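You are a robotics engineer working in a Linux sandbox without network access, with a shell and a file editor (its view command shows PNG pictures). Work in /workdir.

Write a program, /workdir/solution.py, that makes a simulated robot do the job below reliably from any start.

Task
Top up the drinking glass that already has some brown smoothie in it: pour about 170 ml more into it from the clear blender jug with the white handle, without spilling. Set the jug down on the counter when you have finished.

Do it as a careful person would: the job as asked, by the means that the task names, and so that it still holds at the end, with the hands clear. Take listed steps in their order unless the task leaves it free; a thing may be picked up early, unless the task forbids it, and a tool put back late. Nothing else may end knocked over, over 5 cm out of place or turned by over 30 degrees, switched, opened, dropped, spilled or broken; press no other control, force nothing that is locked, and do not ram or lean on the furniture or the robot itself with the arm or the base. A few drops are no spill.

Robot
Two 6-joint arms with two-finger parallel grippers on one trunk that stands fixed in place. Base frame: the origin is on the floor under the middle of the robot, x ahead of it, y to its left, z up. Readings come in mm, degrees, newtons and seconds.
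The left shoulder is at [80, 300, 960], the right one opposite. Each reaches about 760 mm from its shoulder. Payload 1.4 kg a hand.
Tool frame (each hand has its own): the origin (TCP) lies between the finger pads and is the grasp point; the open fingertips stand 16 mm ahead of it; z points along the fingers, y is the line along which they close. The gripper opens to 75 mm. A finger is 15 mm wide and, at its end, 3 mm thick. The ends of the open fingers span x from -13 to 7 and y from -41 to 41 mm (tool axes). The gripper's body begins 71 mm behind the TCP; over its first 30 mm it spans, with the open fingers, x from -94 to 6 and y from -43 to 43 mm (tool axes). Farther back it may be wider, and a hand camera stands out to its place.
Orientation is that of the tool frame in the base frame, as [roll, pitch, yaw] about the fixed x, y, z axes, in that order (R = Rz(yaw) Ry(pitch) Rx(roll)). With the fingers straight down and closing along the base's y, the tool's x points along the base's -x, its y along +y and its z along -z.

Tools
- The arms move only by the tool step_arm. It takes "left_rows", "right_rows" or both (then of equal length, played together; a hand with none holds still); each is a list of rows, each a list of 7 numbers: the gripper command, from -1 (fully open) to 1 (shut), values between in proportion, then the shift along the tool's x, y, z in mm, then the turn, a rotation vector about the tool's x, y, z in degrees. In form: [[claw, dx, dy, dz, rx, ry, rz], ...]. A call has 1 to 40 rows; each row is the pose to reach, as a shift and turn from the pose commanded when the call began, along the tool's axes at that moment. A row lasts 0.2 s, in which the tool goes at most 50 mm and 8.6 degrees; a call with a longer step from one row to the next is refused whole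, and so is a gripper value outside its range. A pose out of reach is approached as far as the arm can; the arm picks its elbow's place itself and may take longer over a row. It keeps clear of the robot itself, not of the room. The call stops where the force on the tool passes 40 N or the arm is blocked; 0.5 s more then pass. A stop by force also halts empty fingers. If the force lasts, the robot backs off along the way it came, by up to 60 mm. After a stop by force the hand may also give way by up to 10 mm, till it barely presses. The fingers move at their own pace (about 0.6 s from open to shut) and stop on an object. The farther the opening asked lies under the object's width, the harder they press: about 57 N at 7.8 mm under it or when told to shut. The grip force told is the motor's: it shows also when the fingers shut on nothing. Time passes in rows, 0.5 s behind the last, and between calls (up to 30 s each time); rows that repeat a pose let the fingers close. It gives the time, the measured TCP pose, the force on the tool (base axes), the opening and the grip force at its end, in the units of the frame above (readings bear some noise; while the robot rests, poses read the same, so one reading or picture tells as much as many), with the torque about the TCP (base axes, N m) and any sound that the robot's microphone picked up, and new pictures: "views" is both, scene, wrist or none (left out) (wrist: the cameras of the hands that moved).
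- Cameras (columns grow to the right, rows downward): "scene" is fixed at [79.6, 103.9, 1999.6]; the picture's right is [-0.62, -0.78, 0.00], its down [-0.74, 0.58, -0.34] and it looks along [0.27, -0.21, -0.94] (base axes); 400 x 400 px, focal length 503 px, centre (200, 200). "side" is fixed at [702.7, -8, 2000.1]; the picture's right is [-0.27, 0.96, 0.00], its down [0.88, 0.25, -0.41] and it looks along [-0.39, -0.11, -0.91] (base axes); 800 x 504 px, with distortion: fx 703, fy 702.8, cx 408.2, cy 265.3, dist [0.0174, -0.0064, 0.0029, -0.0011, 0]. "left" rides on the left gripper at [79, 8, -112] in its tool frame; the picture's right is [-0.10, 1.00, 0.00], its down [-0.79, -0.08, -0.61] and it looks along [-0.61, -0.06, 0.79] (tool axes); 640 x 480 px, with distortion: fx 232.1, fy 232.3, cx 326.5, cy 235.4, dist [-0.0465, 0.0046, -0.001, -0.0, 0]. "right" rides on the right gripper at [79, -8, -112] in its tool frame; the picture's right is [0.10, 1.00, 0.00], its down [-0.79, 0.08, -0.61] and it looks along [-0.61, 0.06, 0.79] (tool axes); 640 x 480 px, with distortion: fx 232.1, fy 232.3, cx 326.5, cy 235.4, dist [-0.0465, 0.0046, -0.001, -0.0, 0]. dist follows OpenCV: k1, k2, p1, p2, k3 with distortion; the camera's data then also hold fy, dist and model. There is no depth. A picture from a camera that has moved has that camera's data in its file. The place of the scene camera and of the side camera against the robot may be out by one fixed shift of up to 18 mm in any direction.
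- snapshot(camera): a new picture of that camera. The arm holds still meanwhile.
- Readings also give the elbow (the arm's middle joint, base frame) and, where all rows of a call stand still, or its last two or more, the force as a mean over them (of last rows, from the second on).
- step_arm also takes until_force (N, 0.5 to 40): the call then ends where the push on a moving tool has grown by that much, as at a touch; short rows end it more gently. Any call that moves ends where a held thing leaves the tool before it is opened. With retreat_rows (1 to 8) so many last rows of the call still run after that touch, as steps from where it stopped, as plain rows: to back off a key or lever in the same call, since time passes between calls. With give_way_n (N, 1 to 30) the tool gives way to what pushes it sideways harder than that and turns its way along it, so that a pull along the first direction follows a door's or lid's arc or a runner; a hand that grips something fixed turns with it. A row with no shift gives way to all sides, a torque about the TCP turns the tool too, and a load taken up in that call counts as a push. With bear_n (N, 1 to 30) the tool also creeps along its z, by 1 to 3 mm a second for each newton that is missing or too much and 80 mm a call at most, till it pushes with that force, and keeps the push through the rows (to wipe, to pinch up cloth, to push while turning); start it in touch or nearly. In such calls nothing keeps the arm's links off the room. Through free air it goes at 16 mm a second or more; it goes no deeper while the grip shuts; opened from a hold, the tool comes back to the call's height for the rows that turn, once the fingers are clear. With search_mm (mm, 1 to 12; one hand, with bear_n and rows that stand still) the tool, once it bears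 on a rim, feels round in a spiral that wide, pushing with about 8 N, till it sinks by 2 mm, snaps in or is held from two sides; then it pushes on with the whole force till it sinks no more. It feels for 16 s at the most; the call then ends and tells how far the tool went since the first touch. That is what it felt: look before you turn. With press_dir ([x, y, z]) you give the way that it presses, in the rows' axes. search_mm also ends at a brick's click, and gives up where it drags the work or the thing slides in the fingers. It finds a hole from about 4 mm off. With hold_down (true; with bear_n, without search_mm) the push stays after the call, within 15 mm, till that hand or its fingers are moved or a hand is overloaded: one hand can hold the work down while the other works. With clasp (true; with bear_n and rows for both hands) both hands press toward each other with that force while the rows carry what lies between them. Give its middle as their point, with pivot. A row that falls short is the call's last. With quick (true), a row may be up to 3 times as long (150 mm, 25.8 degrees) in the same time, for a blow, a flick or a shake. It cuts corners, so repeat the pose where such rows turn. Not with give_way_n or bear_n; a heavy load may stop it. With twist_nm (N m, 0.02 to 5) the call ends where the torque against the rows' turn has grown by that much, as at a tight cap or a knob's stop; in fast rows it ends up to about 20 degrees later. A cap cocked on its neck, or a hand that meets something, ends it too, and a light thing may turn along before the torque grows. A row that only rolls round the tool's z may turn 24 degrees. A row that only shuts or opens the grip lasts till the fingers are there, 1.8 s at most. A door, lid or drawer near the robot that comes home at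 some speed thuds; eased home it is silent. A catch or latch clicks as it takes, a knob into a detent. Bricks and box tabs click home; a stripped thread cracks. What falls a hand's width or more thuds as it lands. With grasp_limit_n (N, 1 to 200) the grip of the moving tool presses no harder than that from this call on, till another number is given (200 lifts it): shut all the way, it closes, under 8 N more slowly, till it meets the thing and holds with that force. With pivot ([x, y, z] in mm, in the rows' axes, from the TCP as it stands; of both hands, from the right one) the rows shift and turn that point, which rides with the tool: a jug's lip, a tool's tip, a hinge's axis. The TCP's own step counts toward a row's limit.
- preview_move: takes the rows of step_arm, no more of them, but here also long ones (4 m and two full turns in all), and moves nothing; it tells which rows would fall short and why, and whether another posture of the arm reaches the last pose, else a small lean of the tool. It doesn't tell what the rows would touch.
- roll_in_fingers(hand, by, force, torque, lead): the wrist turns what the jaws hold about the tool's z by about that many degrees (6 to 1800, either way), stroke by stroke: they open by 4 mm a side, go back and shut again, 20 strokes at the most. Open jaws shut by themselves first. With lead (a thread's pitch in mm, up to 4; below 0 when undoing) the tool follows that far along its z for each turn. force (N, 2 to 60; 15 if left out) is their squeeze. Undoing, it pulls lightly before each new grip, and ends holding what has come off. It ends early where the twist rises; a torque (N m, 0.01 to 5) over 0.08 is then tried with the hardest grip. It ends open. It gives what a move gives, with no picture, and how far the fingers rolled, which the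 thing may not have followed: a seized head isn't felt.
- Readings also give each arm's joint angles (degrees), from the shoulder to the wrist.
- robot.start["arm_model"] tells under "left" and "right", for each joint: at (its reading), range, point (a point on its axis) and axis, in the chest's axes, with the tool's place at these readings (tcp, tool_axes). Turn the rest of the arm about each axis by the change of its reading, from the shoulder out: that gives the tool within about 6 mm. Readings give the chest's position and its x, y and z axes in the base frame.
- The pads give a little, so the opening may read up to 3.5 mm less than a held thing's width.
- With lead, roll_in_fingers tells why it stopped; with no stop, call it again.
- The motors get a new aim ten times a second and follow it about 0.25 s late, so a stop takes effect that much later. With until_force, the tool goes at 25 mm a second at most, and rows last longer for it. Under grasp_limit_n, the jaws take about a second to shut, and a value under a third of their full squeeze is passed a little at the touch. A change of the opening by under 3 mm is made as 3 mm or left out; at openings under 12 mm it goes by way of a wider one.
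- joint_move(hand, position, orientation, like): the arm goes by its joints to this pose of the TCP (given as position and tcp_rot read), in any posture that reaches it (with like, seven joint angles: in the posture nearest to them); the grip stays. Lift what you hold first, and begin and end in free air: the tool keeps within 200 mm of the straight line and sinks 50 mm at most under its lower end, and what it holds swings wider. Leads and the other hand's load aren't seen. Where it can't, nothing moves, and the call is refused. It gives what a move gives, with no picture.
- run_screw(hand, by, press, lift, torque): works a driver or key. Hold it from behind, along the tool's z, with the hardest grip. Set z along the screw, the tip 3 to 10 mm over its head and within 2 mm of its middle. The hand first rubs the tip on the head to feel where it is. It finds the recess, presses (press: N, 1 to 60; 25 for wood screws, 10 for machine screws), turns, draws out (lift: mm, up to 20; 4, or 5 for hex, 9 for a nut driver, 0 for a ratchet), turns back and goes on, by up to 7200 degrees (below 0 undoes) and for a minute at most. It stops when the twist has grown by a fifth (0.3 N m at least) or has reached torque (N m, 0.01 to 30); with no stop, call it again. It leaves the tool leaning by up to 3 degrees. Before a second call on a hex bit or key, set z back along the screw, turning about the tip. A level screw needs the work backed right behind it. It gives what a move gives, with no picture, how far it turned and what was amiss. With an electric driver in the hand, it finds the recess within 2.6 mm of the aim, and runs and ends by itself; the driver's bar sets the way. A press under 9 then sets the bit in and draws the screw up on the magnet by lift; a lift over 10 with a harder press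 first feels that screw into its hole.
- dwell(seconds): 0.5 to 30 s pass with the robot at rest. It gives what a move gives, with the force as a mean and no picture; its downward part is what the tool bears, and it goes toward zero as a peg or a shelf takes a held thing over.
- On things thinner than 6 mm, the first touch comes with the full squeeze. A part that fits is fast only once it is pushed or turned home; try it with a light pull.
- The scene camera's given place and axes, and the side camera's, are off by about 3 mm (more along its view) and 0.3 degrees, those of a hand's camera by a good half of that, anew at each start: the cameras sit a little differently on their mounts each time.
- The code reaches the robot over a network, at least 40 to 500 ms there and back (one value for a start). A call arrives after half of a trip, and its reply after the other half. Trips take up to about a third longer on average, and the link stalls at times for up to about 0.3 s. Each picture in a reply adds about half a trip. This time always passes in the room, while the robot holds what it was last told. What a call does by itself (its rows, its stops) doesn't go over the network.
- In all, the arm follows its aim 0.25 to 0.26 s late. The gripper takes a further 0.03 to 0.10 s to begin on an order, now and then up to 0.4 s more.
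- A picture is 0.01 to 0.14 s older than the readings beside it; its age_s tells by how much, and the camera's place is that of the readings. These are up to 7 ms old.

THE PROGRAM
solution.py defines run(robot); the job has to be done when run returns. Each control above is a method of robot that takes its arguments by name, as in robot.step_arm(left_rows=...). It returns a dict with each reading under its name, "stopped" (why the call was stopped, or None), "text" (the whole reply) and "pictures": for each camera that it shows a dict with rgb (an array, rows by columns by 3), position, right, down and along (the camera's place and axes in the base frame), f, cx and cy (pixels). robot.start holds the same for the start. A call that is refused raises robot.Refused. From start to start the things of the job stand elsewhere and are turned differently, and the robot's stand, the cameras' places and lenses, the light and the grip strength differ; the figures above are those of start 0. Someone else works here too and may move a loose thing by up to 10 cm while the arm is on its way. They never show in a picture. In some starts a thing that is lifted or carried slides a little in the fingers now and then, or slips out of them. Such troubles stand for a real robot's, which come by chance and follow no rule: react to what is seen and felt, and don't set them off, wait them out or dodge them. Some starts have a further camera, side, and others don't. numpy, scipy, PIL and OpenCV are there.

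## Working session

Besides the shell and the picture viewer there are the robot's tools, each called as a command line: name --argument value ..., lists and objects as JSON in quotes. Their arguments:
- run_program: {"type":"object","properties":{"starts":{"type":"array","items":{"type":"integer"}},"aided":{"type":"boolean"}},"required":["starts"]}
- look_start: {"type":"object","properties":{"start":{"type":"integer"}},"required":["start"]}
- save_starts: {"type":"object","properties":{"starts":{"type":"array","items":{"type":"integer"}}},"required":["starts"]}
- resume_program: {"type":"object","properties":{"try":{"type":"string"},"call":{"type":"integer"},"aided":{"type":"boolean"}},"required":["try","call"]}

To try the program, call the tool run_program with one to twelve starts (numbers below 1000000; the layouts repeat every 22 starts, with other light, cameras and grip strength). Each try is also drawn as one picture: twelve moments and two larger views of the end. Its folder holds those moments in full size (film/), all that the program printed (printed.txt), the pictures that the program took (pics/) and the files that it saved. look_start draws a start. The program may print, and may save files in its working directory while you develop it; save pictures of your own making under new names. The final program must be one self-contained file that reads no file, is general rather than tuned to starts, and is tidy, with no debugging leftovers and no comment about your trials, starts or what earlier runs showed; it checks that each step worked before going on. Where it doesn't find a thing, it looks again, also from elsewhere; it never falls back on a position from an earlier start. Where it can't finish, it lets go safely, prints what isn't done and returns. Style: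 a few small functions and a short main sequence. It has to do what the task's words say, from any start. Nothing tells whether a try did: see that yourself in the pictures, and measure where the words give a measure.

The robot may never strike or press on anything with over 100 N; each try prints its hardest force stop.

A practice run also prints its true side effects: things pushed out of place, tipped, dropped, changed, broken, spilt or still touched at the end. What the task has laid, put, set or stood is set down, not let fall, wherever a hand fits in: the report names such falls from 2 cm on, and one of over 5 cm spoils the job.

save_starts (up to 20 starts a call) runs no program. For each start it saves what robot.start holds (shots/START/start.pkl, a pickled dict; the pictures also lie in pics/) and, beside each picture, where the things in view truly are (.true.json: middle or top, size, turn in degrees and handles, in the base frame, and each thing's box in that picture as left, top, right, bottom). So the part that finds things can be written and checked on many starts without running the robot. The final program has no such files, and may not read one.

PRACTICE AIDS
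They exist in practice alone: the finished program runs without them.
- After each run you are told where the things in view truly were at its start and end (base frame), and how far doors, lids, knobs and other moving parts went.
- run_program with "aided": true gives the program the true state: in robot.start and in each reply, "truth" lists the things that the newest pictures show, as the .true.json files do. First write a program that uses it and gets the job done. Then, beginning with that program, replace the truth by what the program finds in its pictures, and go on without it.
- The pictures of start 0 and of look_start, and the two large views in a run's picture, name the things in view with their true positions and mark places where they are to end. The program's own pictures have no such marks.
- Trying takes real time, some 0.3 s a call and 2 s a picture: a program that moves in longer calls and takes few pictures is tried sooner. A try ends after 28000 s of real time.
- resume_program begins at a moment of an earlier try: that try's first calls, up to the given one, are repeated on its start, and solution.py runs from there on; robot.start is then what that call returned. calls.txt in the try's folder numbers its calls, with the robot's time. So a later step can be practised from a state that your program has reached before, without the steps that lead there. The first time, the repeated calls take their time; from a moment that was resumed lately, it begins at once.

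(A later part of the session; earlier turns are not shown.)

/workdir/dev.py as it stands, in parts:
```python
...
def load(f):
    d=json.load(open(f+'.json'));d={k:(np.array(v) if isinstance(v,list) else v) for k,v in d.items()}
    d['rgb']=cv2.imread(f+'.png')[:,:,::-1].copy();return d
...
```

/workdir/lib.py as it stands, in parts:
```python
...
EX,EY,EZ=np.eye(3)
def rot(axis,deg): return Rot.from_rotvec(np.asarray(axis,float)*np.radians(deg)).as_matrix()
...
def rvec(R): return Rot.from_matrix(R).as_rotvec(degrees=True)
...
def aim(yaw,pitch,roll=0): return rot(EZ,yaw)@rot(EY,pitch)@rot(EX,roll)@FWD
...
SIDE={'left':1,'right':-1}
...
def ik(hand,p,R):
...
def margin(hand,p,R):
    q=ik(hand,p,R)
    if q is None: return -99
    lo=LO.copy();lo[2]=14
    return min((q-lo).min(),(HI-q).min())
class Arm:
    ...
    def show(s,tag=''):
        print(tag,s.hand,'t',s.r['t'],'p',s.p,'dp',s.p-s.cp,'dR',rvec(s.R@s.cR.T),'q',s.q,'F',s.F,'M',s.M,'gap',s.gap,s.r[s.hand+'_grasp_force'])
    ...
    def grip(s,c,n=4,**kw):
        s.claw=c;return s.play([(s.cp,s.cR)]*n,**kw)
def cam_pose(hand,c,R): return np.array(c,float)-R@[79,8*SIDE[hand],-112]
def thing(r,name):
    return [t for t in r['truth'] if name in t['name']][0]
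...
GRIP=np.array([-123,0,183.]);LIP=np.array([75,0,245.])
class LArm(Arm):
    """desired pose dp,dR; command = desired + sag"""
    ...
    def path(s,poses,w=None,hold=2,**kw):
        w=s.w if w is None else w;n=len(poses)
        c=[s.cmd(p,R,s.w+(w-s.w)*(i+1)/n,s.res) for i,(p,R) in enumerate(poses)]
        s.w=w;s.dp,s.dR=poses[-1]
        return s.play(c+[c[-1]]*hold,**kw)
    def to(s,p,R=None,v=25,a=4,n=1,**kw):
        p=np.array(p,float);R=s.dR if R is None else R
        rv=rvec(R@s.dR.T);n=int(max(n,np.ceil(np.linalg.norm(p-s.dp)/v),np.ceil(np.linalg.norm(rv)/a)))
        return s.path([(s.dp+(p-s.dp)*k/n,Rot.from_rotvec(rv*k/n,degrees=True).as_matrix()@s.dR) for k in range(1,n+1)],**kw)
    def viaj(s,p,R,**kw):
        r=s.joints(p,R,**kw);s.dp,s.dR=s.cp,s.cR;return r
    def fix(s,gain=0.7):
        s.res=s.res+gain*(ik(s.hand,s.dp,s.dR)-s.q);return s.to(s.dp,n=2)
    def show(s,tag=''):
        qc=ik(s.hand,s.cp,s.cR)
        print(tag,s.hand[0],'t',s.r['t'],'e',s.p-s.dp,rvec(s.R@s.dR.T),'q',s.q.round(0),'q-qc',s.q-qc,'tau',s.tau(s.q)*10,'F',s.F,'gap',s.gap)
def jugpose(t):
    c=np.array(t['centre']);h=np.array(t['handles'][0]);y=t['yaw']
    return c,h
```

run_program --starts '[11,10,13,4]' --aided true

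```text
start 11: the program ran to its end; ended at 32 s after 18 calls; force stops 0; side effects: jug tipped; jug is still touched; picture: runs/005_start11/film.png
truly, at the start (base frame, mm): blender jug middle [435.0, -259.0, 1063.0], turned -4.0 degrees; patterned glass middle [638.0, 80.0, 997.0], turned -23.0 degrees; pulse button middle [603.0, 490.0, 986.0], slid to -0.0 (shut 0.0, open 4.0); top left drawer middle [574.0, 395.0, 813.0], slid to 0.0 (shut 0.0, open 475.0); blender speed dial middle [597.0, 550.0, 993.0], turned to 0.0 degrees (shut 0.0, open 135.0); spinach leaf middle [643.0, -463.0, 960.0], turned -101.0 degrees; spinach leaf middle [656.0, -586.0, 958.0], turned -124.0 degrees; blender base middle [697.0, 525.0, 1005.0], turned -90.0 degrees
truly, at the end (base frame, mm): blender jug middle [337.0, -255.0, 1083.0], turned -5.0 degrees; patterned glass middle [638.0, 80.0, 997.0], turned -23.0 degrees; pulse button middle [603.0, 490.0, 986.0], slid to -0.0 (shut 0.0, open 4.0); top left drawer middle [574.0, 395.0, 813.0], slid to 0.0 (shut 0.0, open 475.0); blender speed dial middle [597.0, 550.0, 993.0], turned to 0.0 degrees (shut 0.0, open 135.0); spinach leaf middle [643.0, -463.0, 960.0], turned -101.0 degrees; blender base middle [697.0, 525.0, 1005.0], turned -90.0 degrees
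truly, parts that move: pulse button slides from 0 (shut) to 4 (open) mm: -0 at the start, -0 to -0 on the way, -0 at the end; top left drawer slides from 0 (shut) to 475 (open) mm: 0 at the start, 0 to 0 on the way, 0 at the end; blender speed dial turns from 0 (shut) to 135 (open) degrees: 0 at the start, 0 to 0 on the way, 0 at the end
 r t 5.7 e [-0.42 -1.17 -0.53] [-0.56  0.23 -0.12] q [ 40. -52. 125.  38. 132.  14.] q-qc [-0.07  0.05 -0.14  0.4   0.2  -0.31] tau [ 0.    1.82  3.92  1.75 -0.37  0.  ] F [-0.3  2.1  4.3] gap 47.0
 r t 7.8 e [-1.14 -0.49  2.17] [ 0.02 -0.1  -0.3 ] q [ 23. -43. 129.  21. 116.   8.] q-qc [ 0.24 -0.1  -0.43  0.46  0.5   0.16] tau [ 0.    2.63  4.44  2.04 -0.19 -0.  ] F [-0.6  1.   1.7] gap 47.0
   jug -4.0 0 [940.0, 1185.0] in tool [ 6.64  1.18 -1.23] [ 28.72  -0.18 102.09]
grip r t 10.2 e [-0.84 -0.59  1.57] [ 0.4  -0.14 -0.35] q [ 23. -43. 129.  21. 116.   8.] q-qc [ 0.14 -0.1  -0.23  0.26  0.3   0.46] tau [ 0.    2.63  4.45  2.04 -0.19 -0.  ] F [-1.6  1.4  0.8] gap 16.6
   jug -4.0 0 [940.0, 1185.0] in tool [ 6.15  1.22 -1.68] [ 28.72  -0.46 102.08]
load r t 13.9 e [ 0.46 -0.09  6.37] [ 0.8  -1.7  -0.52] q [ 23. -43. 128.  20. 116.   8.] q-qc [ 0.34  1.64  3.29 10.4  -1.13  0.36] tau [ 0.    3.69  5.51  3.12 -0.31 -0.02] F [  0.6  -1.6 -10.8] gap 16.6
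   jug -4.0 3 [939.0, 1193.0] in tool [ 8.85 -0.4  -1.38] [ 35.78  -0.92 100.26]
lift r t 17.1 e [ 1.16 -1.69 10.37] [ 1.07 -2.66 -0.97] q [ 23. -40. 118.  26. 116.   8.] q-qc [ 0.14  1.4   3.11  9.66 -0.93  0.26] tau [ 0.    3.71  5.41  3.15 -0.29 -0.02] F [ -0.1  -0.4 -10.7] gap 16.2
   jug -4.0 24 [931.0, 1238.0] in tool [ 7.35 -0.39 -8.74] [71.8  -0.67 78.42]
fix r t 19.1 e [ 1.96 -1.69 10.67] [ 1.04 -2.34 -0.86] q [ 22. -40. 117.  27. 116.   8.] q-qc [-0.07  1.31  2.83  8.39 -0.63  0.44] tau [ 0.    3.72  5.41  3.15 -0.3  -0.02] F [ 0.4 -1.2 -9.1] gap 16.2
   jug -4.0 24 [930.0, 1238.0] in tool [ 7.64 -0.36 -8.44] [71.38 -0.69 78.81]
dwell r t 25.2 e [ 1.96 -1.69 10.77] [ 1.04 -2.34 -0.76] q [ 22. -40. 117.  27. 116.   8.] q-qc [-0.07  1.31  2.73  8.49 -0.63  0.44] tau [ 0.    3.72  5.41  3.15 -0.3  -0.02] F [-0.8 -0.2 -9.2] gap 16.2
   jug -4.0 24 [930.0, 1238.0] in tool [ 7.74 -0.34 -8.42] [71.38 -0.8  78.81]
tilt r t 28.5 e [ 4.86 -0.99  6.37] [-0.3  -2.08 -0.76] q [ 19. -26.  95.  51. 111.  11.] q-qc [ 0.4   1.39  2.77  6.42 -0.3  -0.12] tau [ 0.    3.57  4.72  2.65 -0.44  0.  ] F [ -1.5   0.8 -10.9] gap 16.2
   jug -5.0 39 [924.0, 1246.0] in tool [ 7.14  1.   -8.58] [71.9  -0.83 77.91]
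tilt r t 31.6 e [-4.14 -0.99 -7.33] [-0.89  1.86  0.03] q [ 15.  -9.  69.  79. 104.  13.] q-qc [ 0.44  1.39  3.1   6.69 -0.76  0.08] tau [ 0.    3.15  3.56  1.74 -0.36  0.02] F [ -1.6  -0.2 -15.4] gap 16.2
   jug -5.0 57 [929.0, 1237.0] in tool [ 6.93  1.21 -7.09] [70.26 -0.9  79.47]

start 10: the program ran to its end; ended at 28 s after 18 calls; force stops 0; side effects: jug tipped; jug is still touched; picture: runs/005_start10/film.png
truly, at the start (base frame, mm): blender jug middle [489.0, -174.0, 1063.0], turned 2.0 degrees; patterned glass middle [557.0, 82.0, 997.0], turned -6.0 degrees; top left drawer middle [624.0, 445.0, 813.0], slid to 0.0 (shut 0.0, open 475.0); pulse button middle [653.0, 540.0, 986.0], slid to -0.0 (shut 0.0, open 4.0)
truly, at the end (base frame, mm): blender jug middle [410.0, -183.0, 1088.0], turned 18.0 degrees; patterned glass middle [557.0, 82.0, 997.0], turned -6.0 degrees; top left drawer middle [624.0, 445.0, 813.0], slid to 0.0 (shut 0.0, open 475.0); pulse button middle [653.0, 540.0, 986.0], slid to -0.0 (shut 0.0, open 4.0); spinach leaf middle [693.0, -413.0, 960.0], turned -101.0 degrees
truly, parts that move: top left drawer slides from 0 (shut) to 475 (open) mm: 0 at the start, 0 to 0 on the way, 0 at the end; pulse button slides from 0 (shut) to 4 (open) mm: -0 at the start, -0 to -0 on the way, -0 at the end
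 r t 5.6 e [-0.43 -3.5  -0.13] [ 0.01 -0.29 -0.77] q [ -9. -31. 119.  27.  37. -20.] q-qc [-0.69 -0.62  0.46 -0.26  0.17  0.15] tau [0.   2.58 3.95 1.52 0.52 0.  ] F [ 0.  -1.1  1. ] gap 47.0
 r t 7.6 e [-1.73 -1.94 -0.53] [-0.09  0.19  0.29] q [  4. -23. 120.  13.  49. -14.] q-qc [-0.52 -0.19 -0.06  0.81 -0.77 -0.51] tau [ 0.    3.26  4.28  1.78  0.36 -0.  ] F [-1.5 -1.7 -1. ] gap 47.0
   jug 2.0 0 [940.0, 1185.0] in tool [ 3.86 -2.6  -1.26] [ 35.26 -64.91  75.83]
grip r t 9.5 e [-2.33 -1.14 -0.83] [ 0.85  1.51 -0.42] q [  4. -23. 120.  13.  49. -12.] q-qc [-0.32 -0.19 -0.06  0.81 -0.17  1.29] tau [ 0.    3.26  4.28  1.78  0.36 -0.01] F [ 0.1 -0.3  2. ] gap 17.0
   jug 2.0 0 [939.0, 1186.0] in tool [ 3.54 -2.29 -1.43] [ 33.02 -65.58  76.25]
load r t 12.6 e [-2.13  0.86 -2.23] [-0.1  -0.11  0.52] q [  5. -23. 120.  13.  49. -14.] q-qc [-0.02  2.22  3.8  11.07  1.18  4.4 ] tau [0.   4.44 5.47 2.97 0.31 0.84] F [ -2.3   0.  -11.7] gap 17.0
   jug 3.0 1 [939.0, 1188.0] in tool [ 7.32 -2.67 -1.39] [ 34.69 -64.27  75.97]
lift r t 15.3 e [-1.93 -1.04 -5.53] [-0.94 -0.47  0.73] q [  4. -21. 110.  22.  49. -15.] q-qc [-0.12  2.02  4.24 11.29  1.38  3.3 ] tau [0.   4.44 5.4  2.97 0.31 0.86] F [ -3.5   0.6 -13.7] gap 16.6
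   jug 10.0 20 [924.0, 1236.0] in tool [ 6.88 -0.4  -0.85] [ 58.56 -55.7   69.81]
fix r t 17.0 e [-1.03 -0.94 -2.43] [-0.67 -0.14  0.27] q [  5. -21. 109.  23.  49. -14.] q-qc [-0.1   2.05  4.14 11.65  1.52  2.85] tau [0.   4.45 5.39 2.97 0.31 0.85] F [ -2.3  -0.3 -12.7] gap 16.6
   jug 10.0 22 [922.0, 1239.0] in tool [ 7.18 -1.29 -1.53] [ 60.66 -54.3   68.01]
dwell r t 22.6 e [-0.83 -0.84 -1.63] [-0.64 -0.27  0.28] q [  5. -21. 109.  23.  49. -14.] q-qc [-0.1   2.05  4.04 11.65  1.52  2.85] tau [0.   4.45 5.4  2.97 0.31 0.85] F [ -2.1  -0.5 -11.9] gap 16.6
   jug 11.0 22 [922.0, 1240.0] in tool [ 8.   -1.19 -1.53] [ 60.85 -54.21  67.91]
tilt r t 25.3 e [ 3.17 -0.64  3.27] [-0.74 -2.14  0.47] q [  4.  -9.  87.  46.  49. -14.] q-qc [-0.04  1.96  3.4   7.97  2.9   0.92] tau [0.   4.26 4.69 2.44 0.5  0.62] F [ -3.2   1.  -12.9] gap 16.6
   jug 14.0 41 [913.0, 1254.0] in tool [ 5.22 -1.15 -4.  ] [ 71.78 -47.23  61.69]
tilt r t 28.0 e [ 1.17 -0.74 -1.53] [-0.47 -0.3   0.07] q [  4.   6.  59.  74.  49. -13.] q-qc [0.   1.83 3.14 5.8  4.33 0.12] tau [0.   3.88 3.59 1.6  0.71 0.28] F [ -4.2   1.5 -15.4] gap 16.6
   jug 18.0 54 [928.0, 1249.0] in tool [ 3.6  -2.05 -3.5 ] [ 72.1  -47.98  60.86]

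start 13: the program ran to its end; ended at 28 s after 18 calls; force stops 0; side effects: jug tipped; jug is still touched; picture: runs/005_start13/film.png
truly, at the start (base frame, mm): blender jug middle [560.0, -232.0, 1063.0], turned -11.0 degrees; patterned glass middle [595.0, -14.0, 997.0], turned -81.0 degrees; top left drawer middle [624.0, 445.0, 813.0], slid to 0.0 (shut 0.0, open 475.0); pulse button middle [653.0, 540.0, 986.0], slid to -0.0 (shut 0.0, open 4.0)
truly, at the end (base frame, mm): blender jug middle [472.0, -216.0, 1079.0], turned -1.0 degrees; patterned glass middle [595.0, -14.0, 997.0], turned -81.0 degrees; spinach leaf middle [693.0, -413.0, 960.0], turned -101.0 degrees; blender lid middle [780.0, -270.0, 964.0], turned -90.0 degrees; top left drawer middle [624.0, 445.0, 813.0], slid to 0.0 (shut 0.0, open 475.0); spinach leaf middle [768.0, -374.0, 959.0], turned 21.0 degrees; pulse button middle [653.0, 540.0, 986.0], slid to -0.0 (shut 0.0, open 4.0); wooden board middle [735.0, -472.0, 948.0], turned -90.0 degrees; spinach leaf middle [767.0, -441.0, 959.0], turned 38.0 degrees
truly, parts that move: top left drawer slides from 0 (shut) to 475 (open) mm: 0 at the start, 0 to 0 on the way, 0 at the end; pulse button slides from 0 (shut) to 4 (open) mm: -0 at the start, -0 to -0 on the way, -0 at the end
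 r t 5.8 e [-2.6   1.54  3.47] [ 0.05 -0.5   0.3 ] q [ 15. -30. 121.  14.  96.   2.] q-qc [ 0.42 -0.56 -0.08  0.27  0.22 -0.03] tau [ 0.    3.35  4.67  2.21 -0.04  0.  ] F [-0.8 -1.7  1.7] gap 47.0
 r t 7.8 e [-4.18 -0.14 -4.33] [ 0.07  0.62 -0.02] q [ 14. -16. 117.   4.  94.   1.] q-qc [ 0.12 -0.66  0.96  0.25  0.17  0.24] tau [ 0.    3.99  4.71  2.19 -0.03 -0.  ] F [-2.8  0.1 -1.8] gap 47.0
   jug -11.0 0 [940.0, 1185.0] in tool [-0.51 -2.3   0.32] [ 29.   -30.83  96.61]
grip r t 9.8 e [-3.88  0.56 -4.93] [ 0.7   0.8  -0.41] q [ 14. -16. 117.   4.  95.   2.] q-qc [ 0.22 -0.56  0.96  0.25  0.27  0.94] tau [ 0.    4.    4.71  2.19 -0.03 -0.01] F [-3.2 -0.6 -0.5] gap 17.3
   jug -12.0 0 [940.0, 1186.0] in tool [-1.1   0.04  0.22] [ 28.53 -32.84  96.47]
load r t 12.9 e [ 0.32 -0.14  5.07] [ 0.06 -1.31  0.02] q [ 14. -16. 116.   4.  94.   1.] q-qc [ 0.02  2.49  3.55 11.33 -0.95  2.07] tau [ 0.    5.1   5.8   3.29 -0.15  0.41] F [ -1.5   0.5 -11.8] gap 17.0
   jug -10.0 5 [936.0, 1201.0] in tool [2.81 0.75 1.12] [ 38.92 -31.11  94.01]
lift r t 15.6 e [ 0.02 -2.04 10.17] [-0.76 -2.5   0.05] q [ 13. -15. 106.  12.  94.  -0.] q-qc [-0.08  1.97  3.7  10.56 -0.75  0.97] tau [ 0.    5.1   5.78  3.32 -0.14  0.43] F [ -3.2  -0.4 -10.9] gap 17.0
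   jug -4.0 27 [922.0, 1247.0] in tool [3.14 1.2  4.62] [ 74.18 -20.18  73.26]
fix r t 17.1 e [ 0.02 -1.14 10.47] [-0.51 -2.44 -0.08] q [ 14. -15. 105.  12.  95.   0.] q-qc [ 0.07  1.41  3.79  9.28 -0.43  0.41] tau [ 0.    5.11  5.78  3.32 -0.14  0.42] F [ -2.2  -1.6 -10.3] gap 17.0
   jug -4.0 27 [922.0, 1247.0] in tool [2.29 0.13 5.3 ] [ 74.26 -20.31  72.35]
dwell r t 22.7 e [ 1.42 -1.44 11.67] [-0.42 -2.32 -0.3 ] q [ 14. -14. 105.  12.  95.   0.] q-qc [ 0.07  1.81  3.19  9.68 -0.23  0.51] tau [ 0.    5.11  5.77  3.31 -0.15  0.42] F [ -2.2  -0.7 -10. ] gap 17.0
   jug -4.0 28 [921.0, 1248.0] in tool [ 2.6  -0.49  4.86] [ 75.21 -19.11  71.96]
tilt r t 25.4 e [ 3.32 -1.84  7.87] [-1.02 -2.33 -0.53] q [12. -3. 80. 40. 92.  5.] q-qc [ 0.2   1.62  3.35  7.26  0.59 -0.24] tau [ 0.    4.91  5.05  2.8  -0.19  0.31] F [ -2.   -0.3 -12.2] gap 17.0
   jug -4.0 42 [919.0, 1249.0] in tool [ 1.87 -0.21  4.69] [ 75.71 -19.79  71.55]
tilt r t 28.1 e [-3.18 -0.54 -5.93] [-0.89  1.29 -0.13] q [ 9. 17. 42. 75. 86.  9.] q-qc [ 0.28  1.78  3.46  6.99  0.85 -0.34] tau [ 0.    4.49  3.7   1.9  -0.04  0.14] F [ -4.5  -0.2 -14.9] gap 17.0
   jug -1.0 60 [928.0, 1231.0] in tool [1.54 0.09 5.65] [ 75.45 -20.49  71.72]

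start 4: the program ran to its end; ended at 30 s after 18 calls; force stops 0; side effects: jug tipped; spilled 454 ml or g; something was spilt; picture: runs/005_start4/film.png
truly, at the start (base frame, mm): blender jug middle [522.0, -184.0, 1063.0], turned -27.0 degrees; patterned glass middle [685.0, 74.0, 997.0], turned 33.0 degrees; pulse button middle [653.0, 440.0, 986.0], slid to -0.0 (shut 0.0, open 4.0); top left drawer middle [624.0, 345.0, 813.0], slid to 0.0 (shut 0.0, open 475.0); blender speed dial middle [647.0, 500.0, 993.0], turned to 0.0 degrees (shut 0.0, open 135.0)
truly, at the end (base frame, mm): blender jug middle [433.0, 14.0, 987.0], turned -66.0 degrees; patterned glass middle [685.0, 74.0, 997.0], turned 33.0 degrees; pulse button middle [653.0, 440.0, 986.0], slid to -0.0 (shut 0.0, open 4.0); top left drawer middle [624.0, 345.0, 813.0], slid to 0.0 (shut 0.0, open 475.0); blender speed dial middle [647.0, 500.0, 993.0], turned to 0.0 degrees (shut 0.0, open 135.0)
truly, parts that move: pulse button slides from 0 (shut) to 4 (open) mm: -0 at the start, -0 to -0 on the way, -0 at the end; top left drawer slides from 0 (shut) to 475 (open) mm: 0 at the start, 0 to 0 on the way, 0 at the end; blender speed dial turns from 0 (shut) to 135 (open) degrees: 0 at the start, 0 to 0 on the way, 0 at the end
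 120.  15.  70.  -6.] q-qc [-0.21 -0.3  -0.31  0.38 -0.22 -0.46] tau [0.   3.27 4.57 2.12 0.14 0.  ] F [-0.4 -1.4  1.2] gap 47.0
 r t 8.1 e [-3.74 -2.14 -5.73] [-0.33  0.86  0.17] q [ 17. -16. 118.   5.  75.  -4.] q-qc [-0.3  -0.5   0.83  0.74 -0.54 -0.22] tau [ 0.    3.91  4.65  2.13  0.12 -0.  ] F [-3.  -1.1 -2.3] gap 47.0
   jug -27.0 0 [940.0, 1185.0] in tool [-1.55 -4.55 -1.18] [ 39.48 -78.27  57.55]
grip r t 10.3 e [-5.34  1.96 -8.03] [1.71 2.83 0.11] q [ 18. -16. 117.   6.  74.  -2.] q-qc [-0.1  -0.1   0.63  1.04 -0.84  2.38] tau [ 0.    3.91  4.63  2.11  0.13 -0.02] F [ 0.1 -0.2  0.2] gap 16.6
   jug -31.0 4 [935.0, 1194.0] in tool [-1.41  6.48  2.08] [ 32.65 -87.49  50.21]
load r t 13.6 e [ -6.64   2.46 -10.13] [0.24 1.9  0.94] q [ 18. -16. 117.   6.  74.  -4.] q-qc [ 0.2   2.36  4.45 12.   -1.69  6.47] tau [ 0.    4.68  5.42  2.9  -0.13  1.  ] F [ -4.   -0.6 -10.9] gap 16.6
   jug -30.0 5 [932.0, 1199.0] in tool [1.26 7.16 2.66] [ 33.46 -87.99  49.43]
lift r t 16.4 e [-10.04  -0.64 -27.83] [-1.09  5.38  0.53] q [ 18. -14. 108.  18.  74.  -4.] q-qc [ 0.    2.69  5.12 14.66 -1.39  6.27] tau [ 0.    4.58  5.24  2.76 -0.16  0.96] F [ -4.3   0.1 -14.1] gap 17.8
   jug -32.0 13 [932.0, 1216.0] in tool [2.89 8.07 1.96] [ 45.85 -85.76  43.46]
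fix r t 18.0 e [ 6.06 -4.64  8.57] [-3.13 -3.94 -0.07] q [ 18. -14. 105.  13.  76.  -8.] q-qc [ 0.    2.77  4.04 12.33  0.07  2.04] tau [ 0.    4.83  5.49  3.04 -0.15  1.13] F [ -2.5  -0.9 -13.2] gap 16.6
   jug 0.0 39 [911.0, 1255.0] in tool [1.1  3.91 0.46] [ 84.17 -38.81  50.38]
dwell r t 23.8 e [ 6.76 -5.04 10.77] [-3.06 -4.33 -0.35] q [ 18. -14. 105.  13.  76.  -8.] q-qc [ 0.    2.67  3.94 12.13  0.17  2.04] tau [ 0.    4.84  5.5   3.05 -0.14  1.13] F [ -1.8   0.  -11.9] gap 16.6
   jug 0.0 41 [910.0, 1255.0] in tool [1.36 3.27 0.42] [ 86.66 -34.42  48.23]
tilt r t 26.6 e [ 4.46 -5.94  3.47] [-3.78 -3.6   0.08] q [14. -8. 90. 31. 70.  0.] q-qc [ 0.23  2.3   4.07 11.62  1.43 -0.11] tau [ 0.    4.65  5.    2.66 -0.07  0.83] F [ -4.4  -0.6 -15.2] gap 16.3
   jug 15.0 56 [916.0, 1233.0] in tool [5.18 6.37 1.37] [ 93.77 -23.27  42.39]
STOP stopped in row 9 (right hand): the held thing left the tool; the commanded pose is now the measured one
tilt r t 29.5 e [ 7.96  2.36 68.47] [  1.11 -16.41   1.39] q [11. -1. 69. 38. 61. 10.] q-qc [ 0.04  0.    0.   -0.01 -0.07 -0.05] tau [0.   4.76 4.8  2.73 0.12 0.64] F [ 0.   0.4 -0.3] gap 0.0
   jug -66.0 86 [874.0, 1101.0] in tool [308.88  94.84 236.11] [-35.93 -54.54 -83.89]
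```

```bash
cd /workdir; cat > t6.py <<'E'
from lib import *
import json
def hold(side,pitch,depth=8,dy=0):
    R=aim(-90*side+dy,pitch);return GRIP+R[:,2]*depth,R
def best(pj,yaw,hand,side,pitches=(0,10,20,30,40)):
    Rj=rot(EZ,yaw);o=[]
    for pitch in pitches:
        hp,hR=hold(side,pitch)
        o.append((min(margin(hand,pj+Rj@(hp-d*hR[:,2])+[0,0,z],Rj@hR) for d,z in ((0,0),(60,0),(0,30))),pitch))
    return max(o)
for s in range(22):
    t=json.load(open(f'shots/{s}/pics/000_scene.true.json'))['things']
    J=[x for x in t if 'jug' in x['name']][0]
    Rj=rot(EZ,J['yaw']);pj=np.array(J['centre'])-[0,0,123]+Rj@[28,0,0]
    out=f"{s:2d} {pj[:2].round()} y{J['yaw']:.0f} "
    for hand in SIDE:
      for side in (1,-1):
        m,p=best(pj,J['yaw'],hand,side)
        if m>-15: out+=f"| {hand[0]}{side:+d} p{p} m{m:.0f}"
    print(out)
print('yaw -180..170 ; R=r+1 r=r-1 L=l-1 l=l+1')
for x in (430,500,570,640,700):
  for y in (20,-80,-180,-280,-360):
    o=''
    for yaw in range(-180,180,10):
        m,c=max((best(np.array([x,y,940.]),yaw,h,sd)[0],c) for h,sd,c in (('right',1,'R'),('right',-1,'r'),('left',1,'l'),('left',-1,'L')))
        o+=c if m>5 else '.'
    print(x,f'{y:4d}',o)
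E
python3 t6.py
```

```text
 0 [ 441. -106.] y111 | r+1 p20 m65
 1 [ 430. -101.] y-155 | l-1 p10 m46
 2 [ 509. -137.] y91 | r+1 p20 m67
 3 [ 505. -274.] y124 | r+1 p20 m33
 4 [ 547. -197.] y-27 | l+1 p0 m-2| r-1 p20 m30
 5 [ 634. -136.] y-102 | l-1 p0 m34| r-1 p0 m17
 6 [ 489. -111.] y-112 | l-1 p10 m69| r-1 p10 m16
 7 [ 599. -140.] y55 | r+1 p20 m31
 8 [560. -86.] y115 | r+1 p10 m66
 9 [471. -85.] y-173 
10 [ 517. -173.] y2 | l+1 p10 m41
11 [ 463. -261.] y-4 | l+1 p0 m43
12 [642. -78.] y15 | l+1 p0 m39
13 [ 587. -237.] y-11 
14 [ 587. -191.] y-105 | l-1 p0 m36| r-1 p10 m36
15 [ 561. -127.] y85 | r+1 p20 m69
16 [539. -64.] y-2 | l+1 p20 m28| r-1 p20 m17
17 [ 551. -220.] y96 | r+1 p20 m69
18 [ 500. -108.] y74 | l+1 p0 m18| r+1 p20 m46
19 [ 578. -114.] y7 | l+1 p10 m37
20 [ 512. -107.] y4 | l+1 p20 m42
21 [ 497. -142.] y82 | r+1 p20 m64
yaw -180..170 ; R=r+1 r=r-1 L=l-1 l=l+1
430   20 RLLLLLLLLLLrrrrrrrrllllllllRRRRRRRRR
430  -80 LLLLLLLLLLrrrrrrrrllllllllRRRRRRRRRR
430 -180 ..LLLLLLLrrrrrrrllllllllRRRRRRRRRRR.
430 -280 ...LLLLLrrrrrrrlllllllRRRRRRRRRRR...
430 -360 ...rrrrrrrrrrr.......RRRRRRRRRRR....
500   20 .LLLLLLLLLLrrrrrrrrllllllllRRRRRRRR.
500  -80 ..LLLLLLLLrrrrrrrrllllllllRRRRRRRRRR
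500 -180 ...LLLLLLrrrrrrrrlllllllRRRRRRRRRR..
500 -280 ....rrrrrrrrrrrrlllll.RRRRRRRRRRR...
500 -360 ...rrrrrrrrrrrr......RRRRRRRRRRR....
570   20 ...LLLLLLLLrrrrrrrrllllllllRRRRRRR..
570  -80 ....LLLLLLrrrrrrrrlllllllRRRRRRRRR..
570 -180 .....LLLLrrrrrrrrllllllRRRRRRRRRRR..
570 -280 ....rrrrrrrrrrrr.....RRRRRRRRRRRR...
570 -360 ....rrrrrrrrrrr.....RRRRRRRRRRRR....
640   20 .....LLLLLLLrrrrrrrlllllllRRRRR.....
640  -80 ......LLLLrrrrrrrrllllllRRRRRRRR....
640 -180 ........rrrrrrrrr.....RRRRRRRRRR....
640 -280 ......rrrrrrrrrr.....RRRRRRRRRR.....
640 -360 ......rrrrrrrrrr....RRRRRRRRRR......
700   20 .......LLLLLLrrrrrrllllllRRRR.......
700  -80 .........LLrrrrrrr.lll.RRRRRRR......
700 -180 .........rrrrrrrr.....RRRRRRRR......
700 -280 ........rrrrrrrr.....RRRRRRRR.......
700 -360 .......rrrrrrrrr....RRRRRRRRR.......
```

```bash
cd /workdir; sed -i 's/^KP=.*/KP=np.array([110,110,85,15,10,10.])/' lib.py; cat > e4.py <<'E'
def run(robot):
    A=LArm(robot,'right');L=LArm(robot,'left')
    log=open('log.txt','w')
    import builtins,functools
    global print
    print=functools.partial(builtins.print,file=log,flush=True)
    J=thing(robot.start,'jug');Rj=rot(EZ,J['yaw']);pj=np.array(J['centre'])-[0,0,123]+Rj@[28,0,0]
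    g=np.array(thing(robot.start,'glass')['centre']);g[2]=1054
    def jug():
        r=robot.snapshot(camera='scene')
        t=thing(r,'jug');T=A.R.T;c,h=jugpose(t)
        print('   jug',t['yaw'],t['tilt'],t['foot_top_z'],'in tool',T@(h-A.p),T@(c-h))
    R=aim(-65,28);L.viaj(cam_pose('left',g-190*rot(EZ,-65)@EX+[0,0,30],R),R,views='wrist');L.show()
    hR=aim(-90,15);hp=GRIP+hR[:,2]*10
    R=Rj@hR;h=pj+Rj@hp
    A.claw=-0.25
    A.viaj(np.array([260,-330,1150.]),aim(10,20))
    A.viaj(h-R[:,2]*90,R);A.show()
    A.to(h,v=15);A.show();jug()
    A.grip(1,5,views='wrist');A.show('grip');jug()
    A.com=R.T@(pj+[0,0,95]-A.dp)
    A.to(A.dp+[0,0,5],w=11,n=10);A.show('load');jug()
    A.to(A.dp+[0,0,40],v=5);A.show('lift');jug()
    A.fix();A.show('fix');jug()
    b=100
    def pose(tilt):
        R=rot(EZ,b)@rot(EY,tilt);lip=g+[0,0,max(35,245*np.cos(np.radians(tilt))+60*np.sin(np.radians(tilt))-114)]-rot(EZ,b)@[15+max(0,55-tilt)*1.2,0,0]
        return lip+R@(hp-LIP),R@hR
    A.to(*pose(3),v=10,a=2);A.show('over');jug()
    A.path([pose(t) for t in np.arange(4,55.1,1.5)]);A.show('55');A.fix();A.show('55');jug()
    for t in np.arange(56,74,1.):
        A.path([pose(t-.5),pose(t)],hold=1);A.show(f'{t} true {np.degrees(np.arccos((A.R@hR.T)[2,2])):.1f}')
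        r=robot.snapshot(camera='left');print('      pic',r['t'])
        if t%4==0: robot.snapshot(camera='right');jug()
    for k in range(6):
        r=robot.snapshot(camera='left');print('      pic',r['t']);robot.dwell(seconds=0.5)
    A.path([pose(t) for t in np.arange(71,40,-3)]);jug()
    robot.snapshot(camera='left')
E
cat lib.py e4.py > solution.py
cat > t3.py <<'E'
from lib import *
g=np.array([513,59,1054.])
R=aim(-65,28);print(ik('left',cam_pose('left',g-190*rot(EZ,-65)@EX+[0,0,30],R),R))
E
python3 t3.py
```

```text
[ 12.37  12.07  80.56  38.59  45.44 -31.58]
```

run_program --starts '[15]' --aided true

```text
start 15: the program crashed; ended at 28 s after 16 calls; force stops 0; side effects: jug is still touched; picture: runs/006_start15/film.png
truly, at the start (base frame, mm): blender jug middle [559.0, -155.0, 1063.0], turned 85.0 degrees; patterned glass middle [513.0, 59.0, 997.0], turned 89.0 degrees; top left drawer middle [624.0, 445.0, 813.0], slid to 0.0 (shut 0.0, open 475.0); pulse button middle [653.0, 540.0, 986.0], slid to -0.0 (shut 0.0, open 4.0)
truly, at the end (base frame, mm): blender jug middle [544.0, -127.0, 1066.0], turned 96.0 degrees; patterned glass middle [513.0, 59.0, 997.0], turned 89.0 degrees; blender lid middle [780.0, -270.0, 964.0], turned -90.0 degrees; spinach leaf middle [693.0, -413.0, 960.0], turned -101.0 degrees; spinach leaf middle [768.0, -374.0, 959.0], turned 21.0 degrees; spinach leaf middle [767.0, -441.0, 959.0], turned 38.0 degrees; wooden board middle [735.0, -472.0, 948.0], turned -90.0 degrees; spinach leaf middle [784.0, -488.0, 960.0], turned -128.0 degrees; spinach leaf middle [706.0, -536.0, 958.0], turned -124.0 degrees
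truly, parts that move: top left drawer slides from 0 (shut) to 475 (open) mm: 0 at the start, 0 to 0 on the way, 0 at the end; pulse button slides from 0 (shut) to 4 (open) mm: -0 at the start, -0 to -0 on the way, -0 at the end
Traceback (most recent call last):
  File "solution.py", line 143, in run
    A.path([pose(t) for t in np.arange(4,55.1,1.5)]);A.show('55');A.fix();A.show('55');jug()
    ~~~~~~^^^^^^^^^^^^^^^^^^^^^^^^^^^^^^^^^^^^^^^^^^
  File "solution.py", line 99, in path
    return s.play(c+[c[-1]]*hold,**kw)
           ~~~~~~^^^^^^^^^^^^^^^^^^^^^
  File "solution.py", line 58, in play
    r=s.take(s.robot.step_arm(**{s.hand+'_rows':rows},**k))
             ~~~~~~~~~~~~~~~~^^^^^^^^^^^^^^^^^^^^^^^^^^^^^
Refused: row 1 steps farther than a row can; nothing moved
```

```bash
cd /workdir; cat runs/006_start15/log.txt | cut -c1-220
```

```text
 l t 4.0 e [-2.32  3.52 -0.37] [0.4  0.56 0.78] q [ 12.  12.  81.  39.  46. -31.] q-qc [-0.17 -0.47  0.34  0.61  0.56  0.18] tau [ 0.    4.32  3.79  1.31  0.66 -0.  ] F [-4.6  1.6 -2.6] gap 75.0
 r t 10.4 e [-2.04 -1.7  -2.41] [-0.3   0.22  0.14] q [ 15. -15. 111.  10. 109.   5.] q-qc [-0.21 -0.42  0.64 -0.02 -0.21 -0.33] tau [ 0.    3.93  4.61  2.11 -0.14  0.  ] F [0.8 0.6 2.4] gap 47.1
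 r t 12.7 e [-3.44  0.18 -3.91] [ 0.02  0.5  -0.2 ] q [ 10.   2. 101.   2. 105.   4.] q-qc [ 0.22 -0.56  0.98  0.08  0.34  0.21] tau [ 0.    4.78  4.67  2.14 -0.11  0.  ] F [-3.4 -0.3 -2.8] gap 47.1
   jug 85.0 0 [940.0, 1185.0] in tool [ 1.19  3.75 -6.17] [52.07 91.38 14.15]
grip r t 15.2 e [-3.84 -3.22 -8.51] [-2.14  1.64 -0.1 ] q [ 10.   3. 101.   3. 105.   2.] q-qc [ 0.12 -0.16  0.88  0.78  0.74 -1.79] tau [ 0.    4.77  4.64  2.12 -0.12  0.02] F [-2.1 -0.3  0.3] gap 16.8
   jug 80.0 6 [931.0, 1201.0] in tool [ 1.18  0.3  -4.39] [39.15 96.54 16.4 ]
load r t 18.6 e [ -5.14  -2.22 -11.61] [ 0.06  2.2  -0.68] q [ 10.   3. 100.   5. 105.   5.] q-qc [-0.08  2.71  4.57 11.54  1.83 -6.88] tau [ 0.    4.97  4.84  2.32  0.25 -1.17] F [ -6.4  -1.4 -11.7] gap 16.8
   jug 79.0 8 [928.0, 1205.0] in tool [ 3.9  -0.71 -3.14] [40.75 95.93 16.32]
lift r t 21.6 e [ -7.64  -2.92 -22.01] [-0.32  4.44 -0.6 ] q [ 10.   4.  90.  16. 105.   5.] q-qc [-0.08  2.95  4.7  13.43  1.73 -6.88] tau [ 0.    4.9   4.72  2.23  0.28 -1.14] F [ -5.3  -2.1 -14.7] gap 16.8
   jug 79.0 9 [955.0, 1234.0] in tool [ 4.44  0.08 -2.38] [40.72 96.19 16.15]
fix r t 23.4 e [ -5.04  -1.32 -12.31] [-0.07  3.02 -0.35] q [ 10.   4.  89.  16. 105.   4.] q-qc [-0.14  3.1   4.37 15.33  1.77 -6.55] tau [ 0.    4.95  4.76  2.28  0.26 -1.16] F [ -5.1  -1.3 -13.1] gap 16.8
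   jug 79.0 9 [966.0, 1244.0] in tool [ 4.27 -0.58 -3.1 ] [41.3  95.97 16.67]
STOP stopped in row 10 (right hand): the arm was blocked; the commanded pose is now the measured one
over r t 26.9 e [ -8.18  -5.8  -17.17] [-2.71  4.96 -0.5 ] q [10.  6. 94. 11. 92. -4.] q-qc [-0.01  0.02 -0.1   0.08  0.09  0.03] tau [ 0.    4.72  4.45  1.93  0.37 -1.04] F [0.5 0.4 1.3] gap 16.8
   jug 96.0 6 [934.0, 1199.0] in tool [ 0.7   0.98 -3.56] [39.97 97.16 15.88]
```

```bash
cd /workdir; sed -i 's/^KP=.*/KP=np.array([80,80,80,10,10,10.])/' lib.py; sed -i 's/np.radians(tilt))-114)/np.radians(tilt))-114+35)/; s/w=11,n=10/w=10,n=10/' e4.py; cat lib.py e4.py > solution.py
```

```text
(no output)
```

run_program --starts '[15]' --aided true

```text
start 15: the program crashed; ended at 20 s after 10 calls; force stops 0; side effects: jug is still touched; picture: runs/007_start15/film.png
truly, at the start (base frame, mm): blender jug middle [559.0, -155.0, 1063.0], turned 85.0 degrees; patterned glass middle [513.0, 59.0, 997.0], turned 89.0 degrees; top left drawer middle [624.0, 445.0, 813.0], slid to 0.0 (shut 0.0, open 475.0); pulse button middle [653.0, 540.0, 986.0], slid to -0.0 (shut 0.0, open 4.0)
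truly, at the end (base frame, mm): blender jug middle [562.0, -156.0, 1066.0], turned 80.0 degrees; patterned glass middle [513.0, 59.0, 997.0], turned 89.0 degrees; spinach leaf middle [693.0, -413.0, 960.0], turned -101.0 degrees; blender lid middle [780.0, -270.0, 964.0], turned -90.0 degrees; spinach leaf middle [768.0, -374.0, 959.0], turned 21.0 degrees; spinach leaf middle [767.0, -441.0, 959.0], turned 38.0 degrees; wooden board middle [735.0, -472.0, 948.0], turned -90.0 degrees; spinach leaf middle [706.0, -536.0, 958.0], turned -124.0 degrees; spinach leaf middle [784.0, -488.0, 960.0], turned -128.0 degrees; spinach leaf middle [769.0, -578.0, 960.0], turned 14.0 degrees
truly, parts that move: top left drawer slides from 0 (shut) to 475 (open) mm: 0 at the start, 0 to 0 on the way, 0 at the end; pulse button slides from 0 (shut) to 4 (open) mm: -0 at the start, -0 to -0 on the way, -0 at the end
Traceback (most recent call last):
  File "solution.py", line 136, in run
    A.to(A.dp+[0,0,40],v=5);A.show('lift');jug()
    ~~~~^^^^^^^^^^^^^^^^^^^
  File "solution.py", line 103, in to
    return s.path([(s.dp+(p-s.dp)*k/n,Rot.from_rotvec(rv*k/n,degrees=True).as_matrix()@s.dR) for k in range(1,n+1)],**kw)
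           ~~~~~~^^^^^^^^^^^^^^^^^^^^^^^^^^^^^^^^^^^^^^^^^^^^^^^^^^^^^^^^^^^^^^^^^^^^^^^^^^^^^^^^^^^^^^^^^^^^^^^^^^^^^^^^
  File "solution.py", line 99, in path
    return s.play(c+[c[-1]]*hold,**kw)
           ~~~~~~^^^^^^^^^^^^^^^^^^^^^
  File "solution.py", line 58, in play
    r=s.take(s.robot.step_arm(**{s.hand+'_rows':rows},**k))
             ~~~~~~~~~~~~~~~~^^^^^^^^^^^^^^^^^^^^^^^^^^^^^
Refused: row 1 steps farther than a row can; nothing moved
```

```bash
cd /workdir; tail -4 runs/007_start15/log.txt | cut -c1-220; tail -3 runs/007_start15/calls.txt
```

```text
   jug 79.0 7 [930.0, 1202.0] in tool [-0.11  0.65 -4.92] [39.84 97.54 18.13]
STOP stopped in row 12 (right hand): the arm was blocked; the commanded pose is now the measured one
load r t 19.2 e [ -6.14  -2.12 -13.51] [-2.02  2.74  0.4 ] q [ 10.   3. 100.   5. 105.   2.] q-qc [ 0.06  0.05  0.05 -0.05  0.03  0.01] tau [ 0.    4.92  4.79  2.27  0.25 -1.12] F [0.2 0.2 0.4] gap 16.8
   jug 80.0 7 [930.0, 1202.0] in tool [ 0.21  1.22 -4.46] [39.87 97.42 17.25]
7 15.4 s snapshot
8 19.2 s step_arm
9 19.4 s snapshot
```

```bash
cd /workdir; cat > e5.py <<'E'
def run(robot):
    A=LArm(robot,'right')
    log=open('log.txt','w')
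    import builtins,functools
    global print
    print=functools.partial(builtins.print,file=log,flush=True)
    J=thing(robot.start,'jug');Rj=rot(EZ,J['yaw']);pj=np.array(J['centre'])-[0,0,123]+Rj@[28,0,0]
    def jug():
        r=robot.snapshot(camera='scene')
        t=thing(r,'jug');T=A.R.T;c,h=jugpose(t)
        print('   jug',t['yaw'],t['tilt'],t['foot_top_z'],'in tool',T@(h-A.p),T@(c-h))
    hR=aim(-90,15);hp=GRIP+hR[:,2]*10
    R=Rj@hR;h=pj+Rj@hp
    A.claw=-0.25
    A.viaj(np.array([260,-330,1150.]),aim(10,20))
    A.viaj(h-R[:,2]*90,R)
    A.to(h,v=15)
    A.grip(1,5);A.show('grip');jug()
    A.com=R.T@(pj+[0,0,95]-A.dp)
    def chk(tag):
        A.show(tag);print('      lag',np.linalg.norm(A.p-A.cp).round(),np.linalg.norm(rvec(A.R@A.cR.T)).round(1),'M',A.M)
        if A.r['stopped']: print(A.r['text']);jug();return True
    for w in (3,6,8,10):
        A.to(A.dp+[0,0,4],w=w,n=4)
        if chk(f'load{w}'): return
    A.to(A.dp+[0,0,60],v=8)
    if chk('lift'): return
    jug()
    A.to(A.dp,n=30)
    if chk('hold'): return
    A.to(A.dp+[0,0,10],n=30)
    if chk('slow'): return
    A.to(A.dp+[-60,0,0],n=30)
    if chk('slow'): return
    A.to(A.dp+[0,60,0],n=20)
    if chk('slow'): return
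    A.to(A.dp,rot(EZ,15)@A.dR,n=20)
    if chk('slow'): return
    A.to(A.dp,rot(A.dR[:,1],-10)@A.dR,n=20)
    if chk('slow'): return
    jug()
E
cat lib.py e5.py > solution.py
```

```text
(no output)
```

run_program --starts '[15]' --aided true

```text
start 15: the program ran to its end; ended at 19 s after 10 calls; force stops 0; side effects: jug is still touched; picture: runs/008_start15/film.png
truly, at the start (base frame, mm): blender jug middle [559.0, -155.0, 1063.0], turned 85.0 degrees; patterned glass middle [513.0, 59.0, 997.0], turned 89.0 degrees; top left drawer middle [624.0, 445.0, 813.0], slid to 0.0 (shut 0.0, open 475.0); pulse button middle [653.0, 540.0, 986.0], slid to -0.0 (shut 0.0, open 4.0)
truly, at the end (base frame, mm): blender jug middle [558.0, -159.0, 1067.0], turned 80.0 degrees; patterned glass middle [513.0, 59.0, 997.0], turned 89.0 degrees; spinach leaf middle [693.0, -413.0, 960.0], turned -101.0 degrees; blender lid middle [780.0, -270.0, 964.0], turned -90.0 degrees; spinach leaf middle [768.0, -374.0, 959.0], turned 21.0 degrees; spinach leaf middle [767.0, -441.0, 959.0], turned 38.0 degrees; wooden board middle [735.0, -472.0, 948.0], turned -90.0 degrees; spinach leaf middle [706.0, -536.0, 958.0], turned -124.0 degrees; spinach leaf middle [784.0, -488.0, 960.0], turned -128.0 degrees; top left drawer middle [624.0, 445.0, 813.0], slid to 0.0 (shut 0.0, open 475.0); pulse button middle [653.0, 540.0, 986.0], slid to -0.0 (shut 0.0, open 4.0); spinach leaf middle [769.0, -578.0, 960.0], turned 14.0 degrees
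truly, parts that move: top left drawer slides from 0 (shut) to 475 (open) mm: 0 at the start, 0 to 0 on the way, 0 at the end; pulse button slides from 0 (shut) to 4 (open) mm: -0 at the start, -0 to -0 on the way, -0 at the end
```

```bash
cd /workdir; cat runs/008_start15/log.txt | cut -c1-220
```

```text
grip r t 10.5 e [-3.54 -2.82 -8.31] [-1.83  1.75  0.06] q [ 10.   3. 101.   3. 105.   2.] q-qc [ 0.02 -0.06  0.58  1.18  0.44 -1.49] tau [ 0.    4.77  4.64  2.12 -0.12  0.02] F [-1.8 -0.6  0.5] gap 16.8
   jug 79.0 7 [930.0, 1203.0] in tool [ 0.51  0.85 -4.96] [40.19 97.42 18.04]
load3 r t 12.7 e [ -3.34  -2.12 -11.11] [-1.69  1.55  0.14] q [ 10.   3. 101.   3. 105.   3.] q-qc [ 0.12  0.91  2.45  4.26  0.72 -3.43] tau [ 0.    4.97  4.84  2.32  0.23 -1.14] F [-6.4 -0.5 -6.5] gap 16.8
      lag 46.0 9.2 M [-0.64 -0.35 -0.08]
load6 r t 14.6 e [ -4.24  -2.52 -12.81] [-1.55  2.16  0.13] q [ 10.   3. 100.   5. 105.   3.] q-qc [ 0.02  2.06  3.35  9.14  1.   -5.27] tau [ 0.    4.95  4.82  2.3   0.24 -1.14] F [-3.8 -0.7 -7.8] gap 16.8
      lag 82.0 16.7 M [-0.97 -0.15 -0.06]
load8 r t 16.5 e [ -5.24  -2.32 -15.51] [-1.38  2.66  0.11] q [ 10.   3.  99.   6. 105.   3.] q-qc [ 0.02  2.74  4.3  12.16  1.25 -6.34] tau [ 0.    4.94  4.81  2.28  0.25 -1.14] F [-4.3 -0.4 -9.7] gap 16.8
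      lag 108.0 21.7 M [-1.05 -0.01 -0.01]
STOP stopped in row 6 (right hand): the arm was blocked; the commanded pose is now the measured one
load10 r t 18.9 e [ -8.84  -3.52 -21.71] [-3.04  4.68  0.35] q [ 10.   3.  98.   9. 105.   2.] q-qc [ 0.01 -0.02  0.04 -0.    0.11  0.03] tau [ 0.    4.86  4.72  2.2   0.26 -1.08] F [-0.2  0.2  0.6] gap 16.8
      lag 0.0 0.0 M [-0.34  0.09  0.07]
t: 18.9
left_position: [306.9, 303.1, 1032.6]
left_tcp_rot: [179.4, 0.4, -179.9]
left_ft_force: [-0.2, 0.8, -0.7]
left_mean force: [0.05, 0.3, 0.33]
left_moment: [0.01, -0.04, 0.0]
left_finger_gap: 75.0
left_grasp_force: 0.1
left_joint angles: [-0.3, 4.8, 0.0, 87.5, 87.3, 90.6, -0.2]
left_elbow: [102.0, 300.1, 1223.1]
right_position: [551.5, -254.0, 1114.7]
right_tcp_rot: [-169.8, 70.3, -174.9]
right_ft_force: [-0.2, 0.2, 0.6]
right_mean force: [-6.2, -1.61, -15.26]
right_moment: [-0.34, 0.09, 0.07]
right_finger_gap: 16.8
right_grasp_force: 58.4
right_joint angles: [10.2, 3.1, 0.0, 97.7, 9.3, 105.1, 1.8]
right_elbow: [94.1, -294.2, 1224.0]
right joints allow a turn about the tool's z of: [110.0, -120.0]
chest position: [-0.3, 0.0, 960.2]
chest axes: [[1.0, 0.0, 0.0001], [0.0, 1.0, 0.0], [-0.0001, 0.0, 1.0]]
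stops so far: 1
stopped in row 6 (right hand): the arm was blocked; the commanded pose is now the measured one
   jug 80.0 7 [931.0, 1203.0] in tool [ 1.2   0.62 -4.42] [38.68 97.27 17.41]
```

```bash
cd /workdir; python3 - <<'E'
s=open('e5.py').read()
s=s.replace("hR=aim(-90,15);hp=GRIP+hR[:,2]*10","hR=aim(-90,35);hp=GRIP+hR[:,2]*10")
s=s.replace("print(A.r['text']);","")
i=s.index("    A.to(A.dp+[-60,0,0],n=30)")
s=s[:i]+"""    A.fix()
    for k in range(7):
        A.to(A.dp+[0,0,6],rot(A.dR[:,1],-5)@A.dR,n=4,hold=12)
        if chk('flat'): return
        A.fix()
    jug()
    robot.snapshot(camera='right')
"""
s=s.replace("A.grip(1,5)","A.grip(1,5,views='wrist')")
open('e5.py','w').write(s)
E
cat lib.py e5.py > solution.py
```

```text
(no output)
```

run_program --starts '[15]' --aided true

```text
start 15: the program ran to its end; ended at 21 s after 11 calls; force stops 0; side effects: none; picture: runs/009_start15/film.png
truly, at the start (base frame, mm): blender jug middle [559.0, -155.0, 1063.0], turned 85.0 degrees; patterned glass middle [513.0, 59.0, 997.0], turned 89.0 degrees; top left drawer middle [624.0, 445.0, 813.0], slid to 0.0 (shut 0.0, open 475.0); pulse button middle [653.0, 540.0, 986.0], slid to -0.0 (shut 0.0, open 4.0)
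truly, at the end (base frame, mm): blender jug middle [598.0, -199.0, 1063.0], turned 120.0 degrees; patterned glass middle [513.0, 59.0, 997.0], turned 89.0 degrees; blender lid middle [780.0, -270.0, 964.0], turned -90.0 degrees; spinach leaf middle [693.0, -413.0, 960.0], turned -101.0 degrees; spinach leaf middle [768.0, -374.0, 959.0], turned 21.0 degrees; spinach leaf middle [767.0, -441.0, 959.0], turned 38.0 degrees; top left drawer middle [624.0, 445.0, 813.0], slid to 0.0 (shut 0.0, open 475.0); wooden board middle [735.0, -472.0, 948.0], turned -90.0 degrees; pulse button middle [653.0, 540.0, 986.0], slid to -0.0 (shut 0.0, open 4.0); spinach leaf middle [784.0, -488.0, 960.0], turned -128.0 degrees; spinach leaf middle [706.0, -536.0, 958.0], turned -124.0 degrees
truly, parts that move: top left drawer slides from 0 (shut) to 475 (open) mm: 0 at the start, 0 to 0 on the way, 0 at the end; pulse button slides from 0 (shut) to 4 (open) mm: -0 at the start, -0 to -0 on the way, -0 at the end
```

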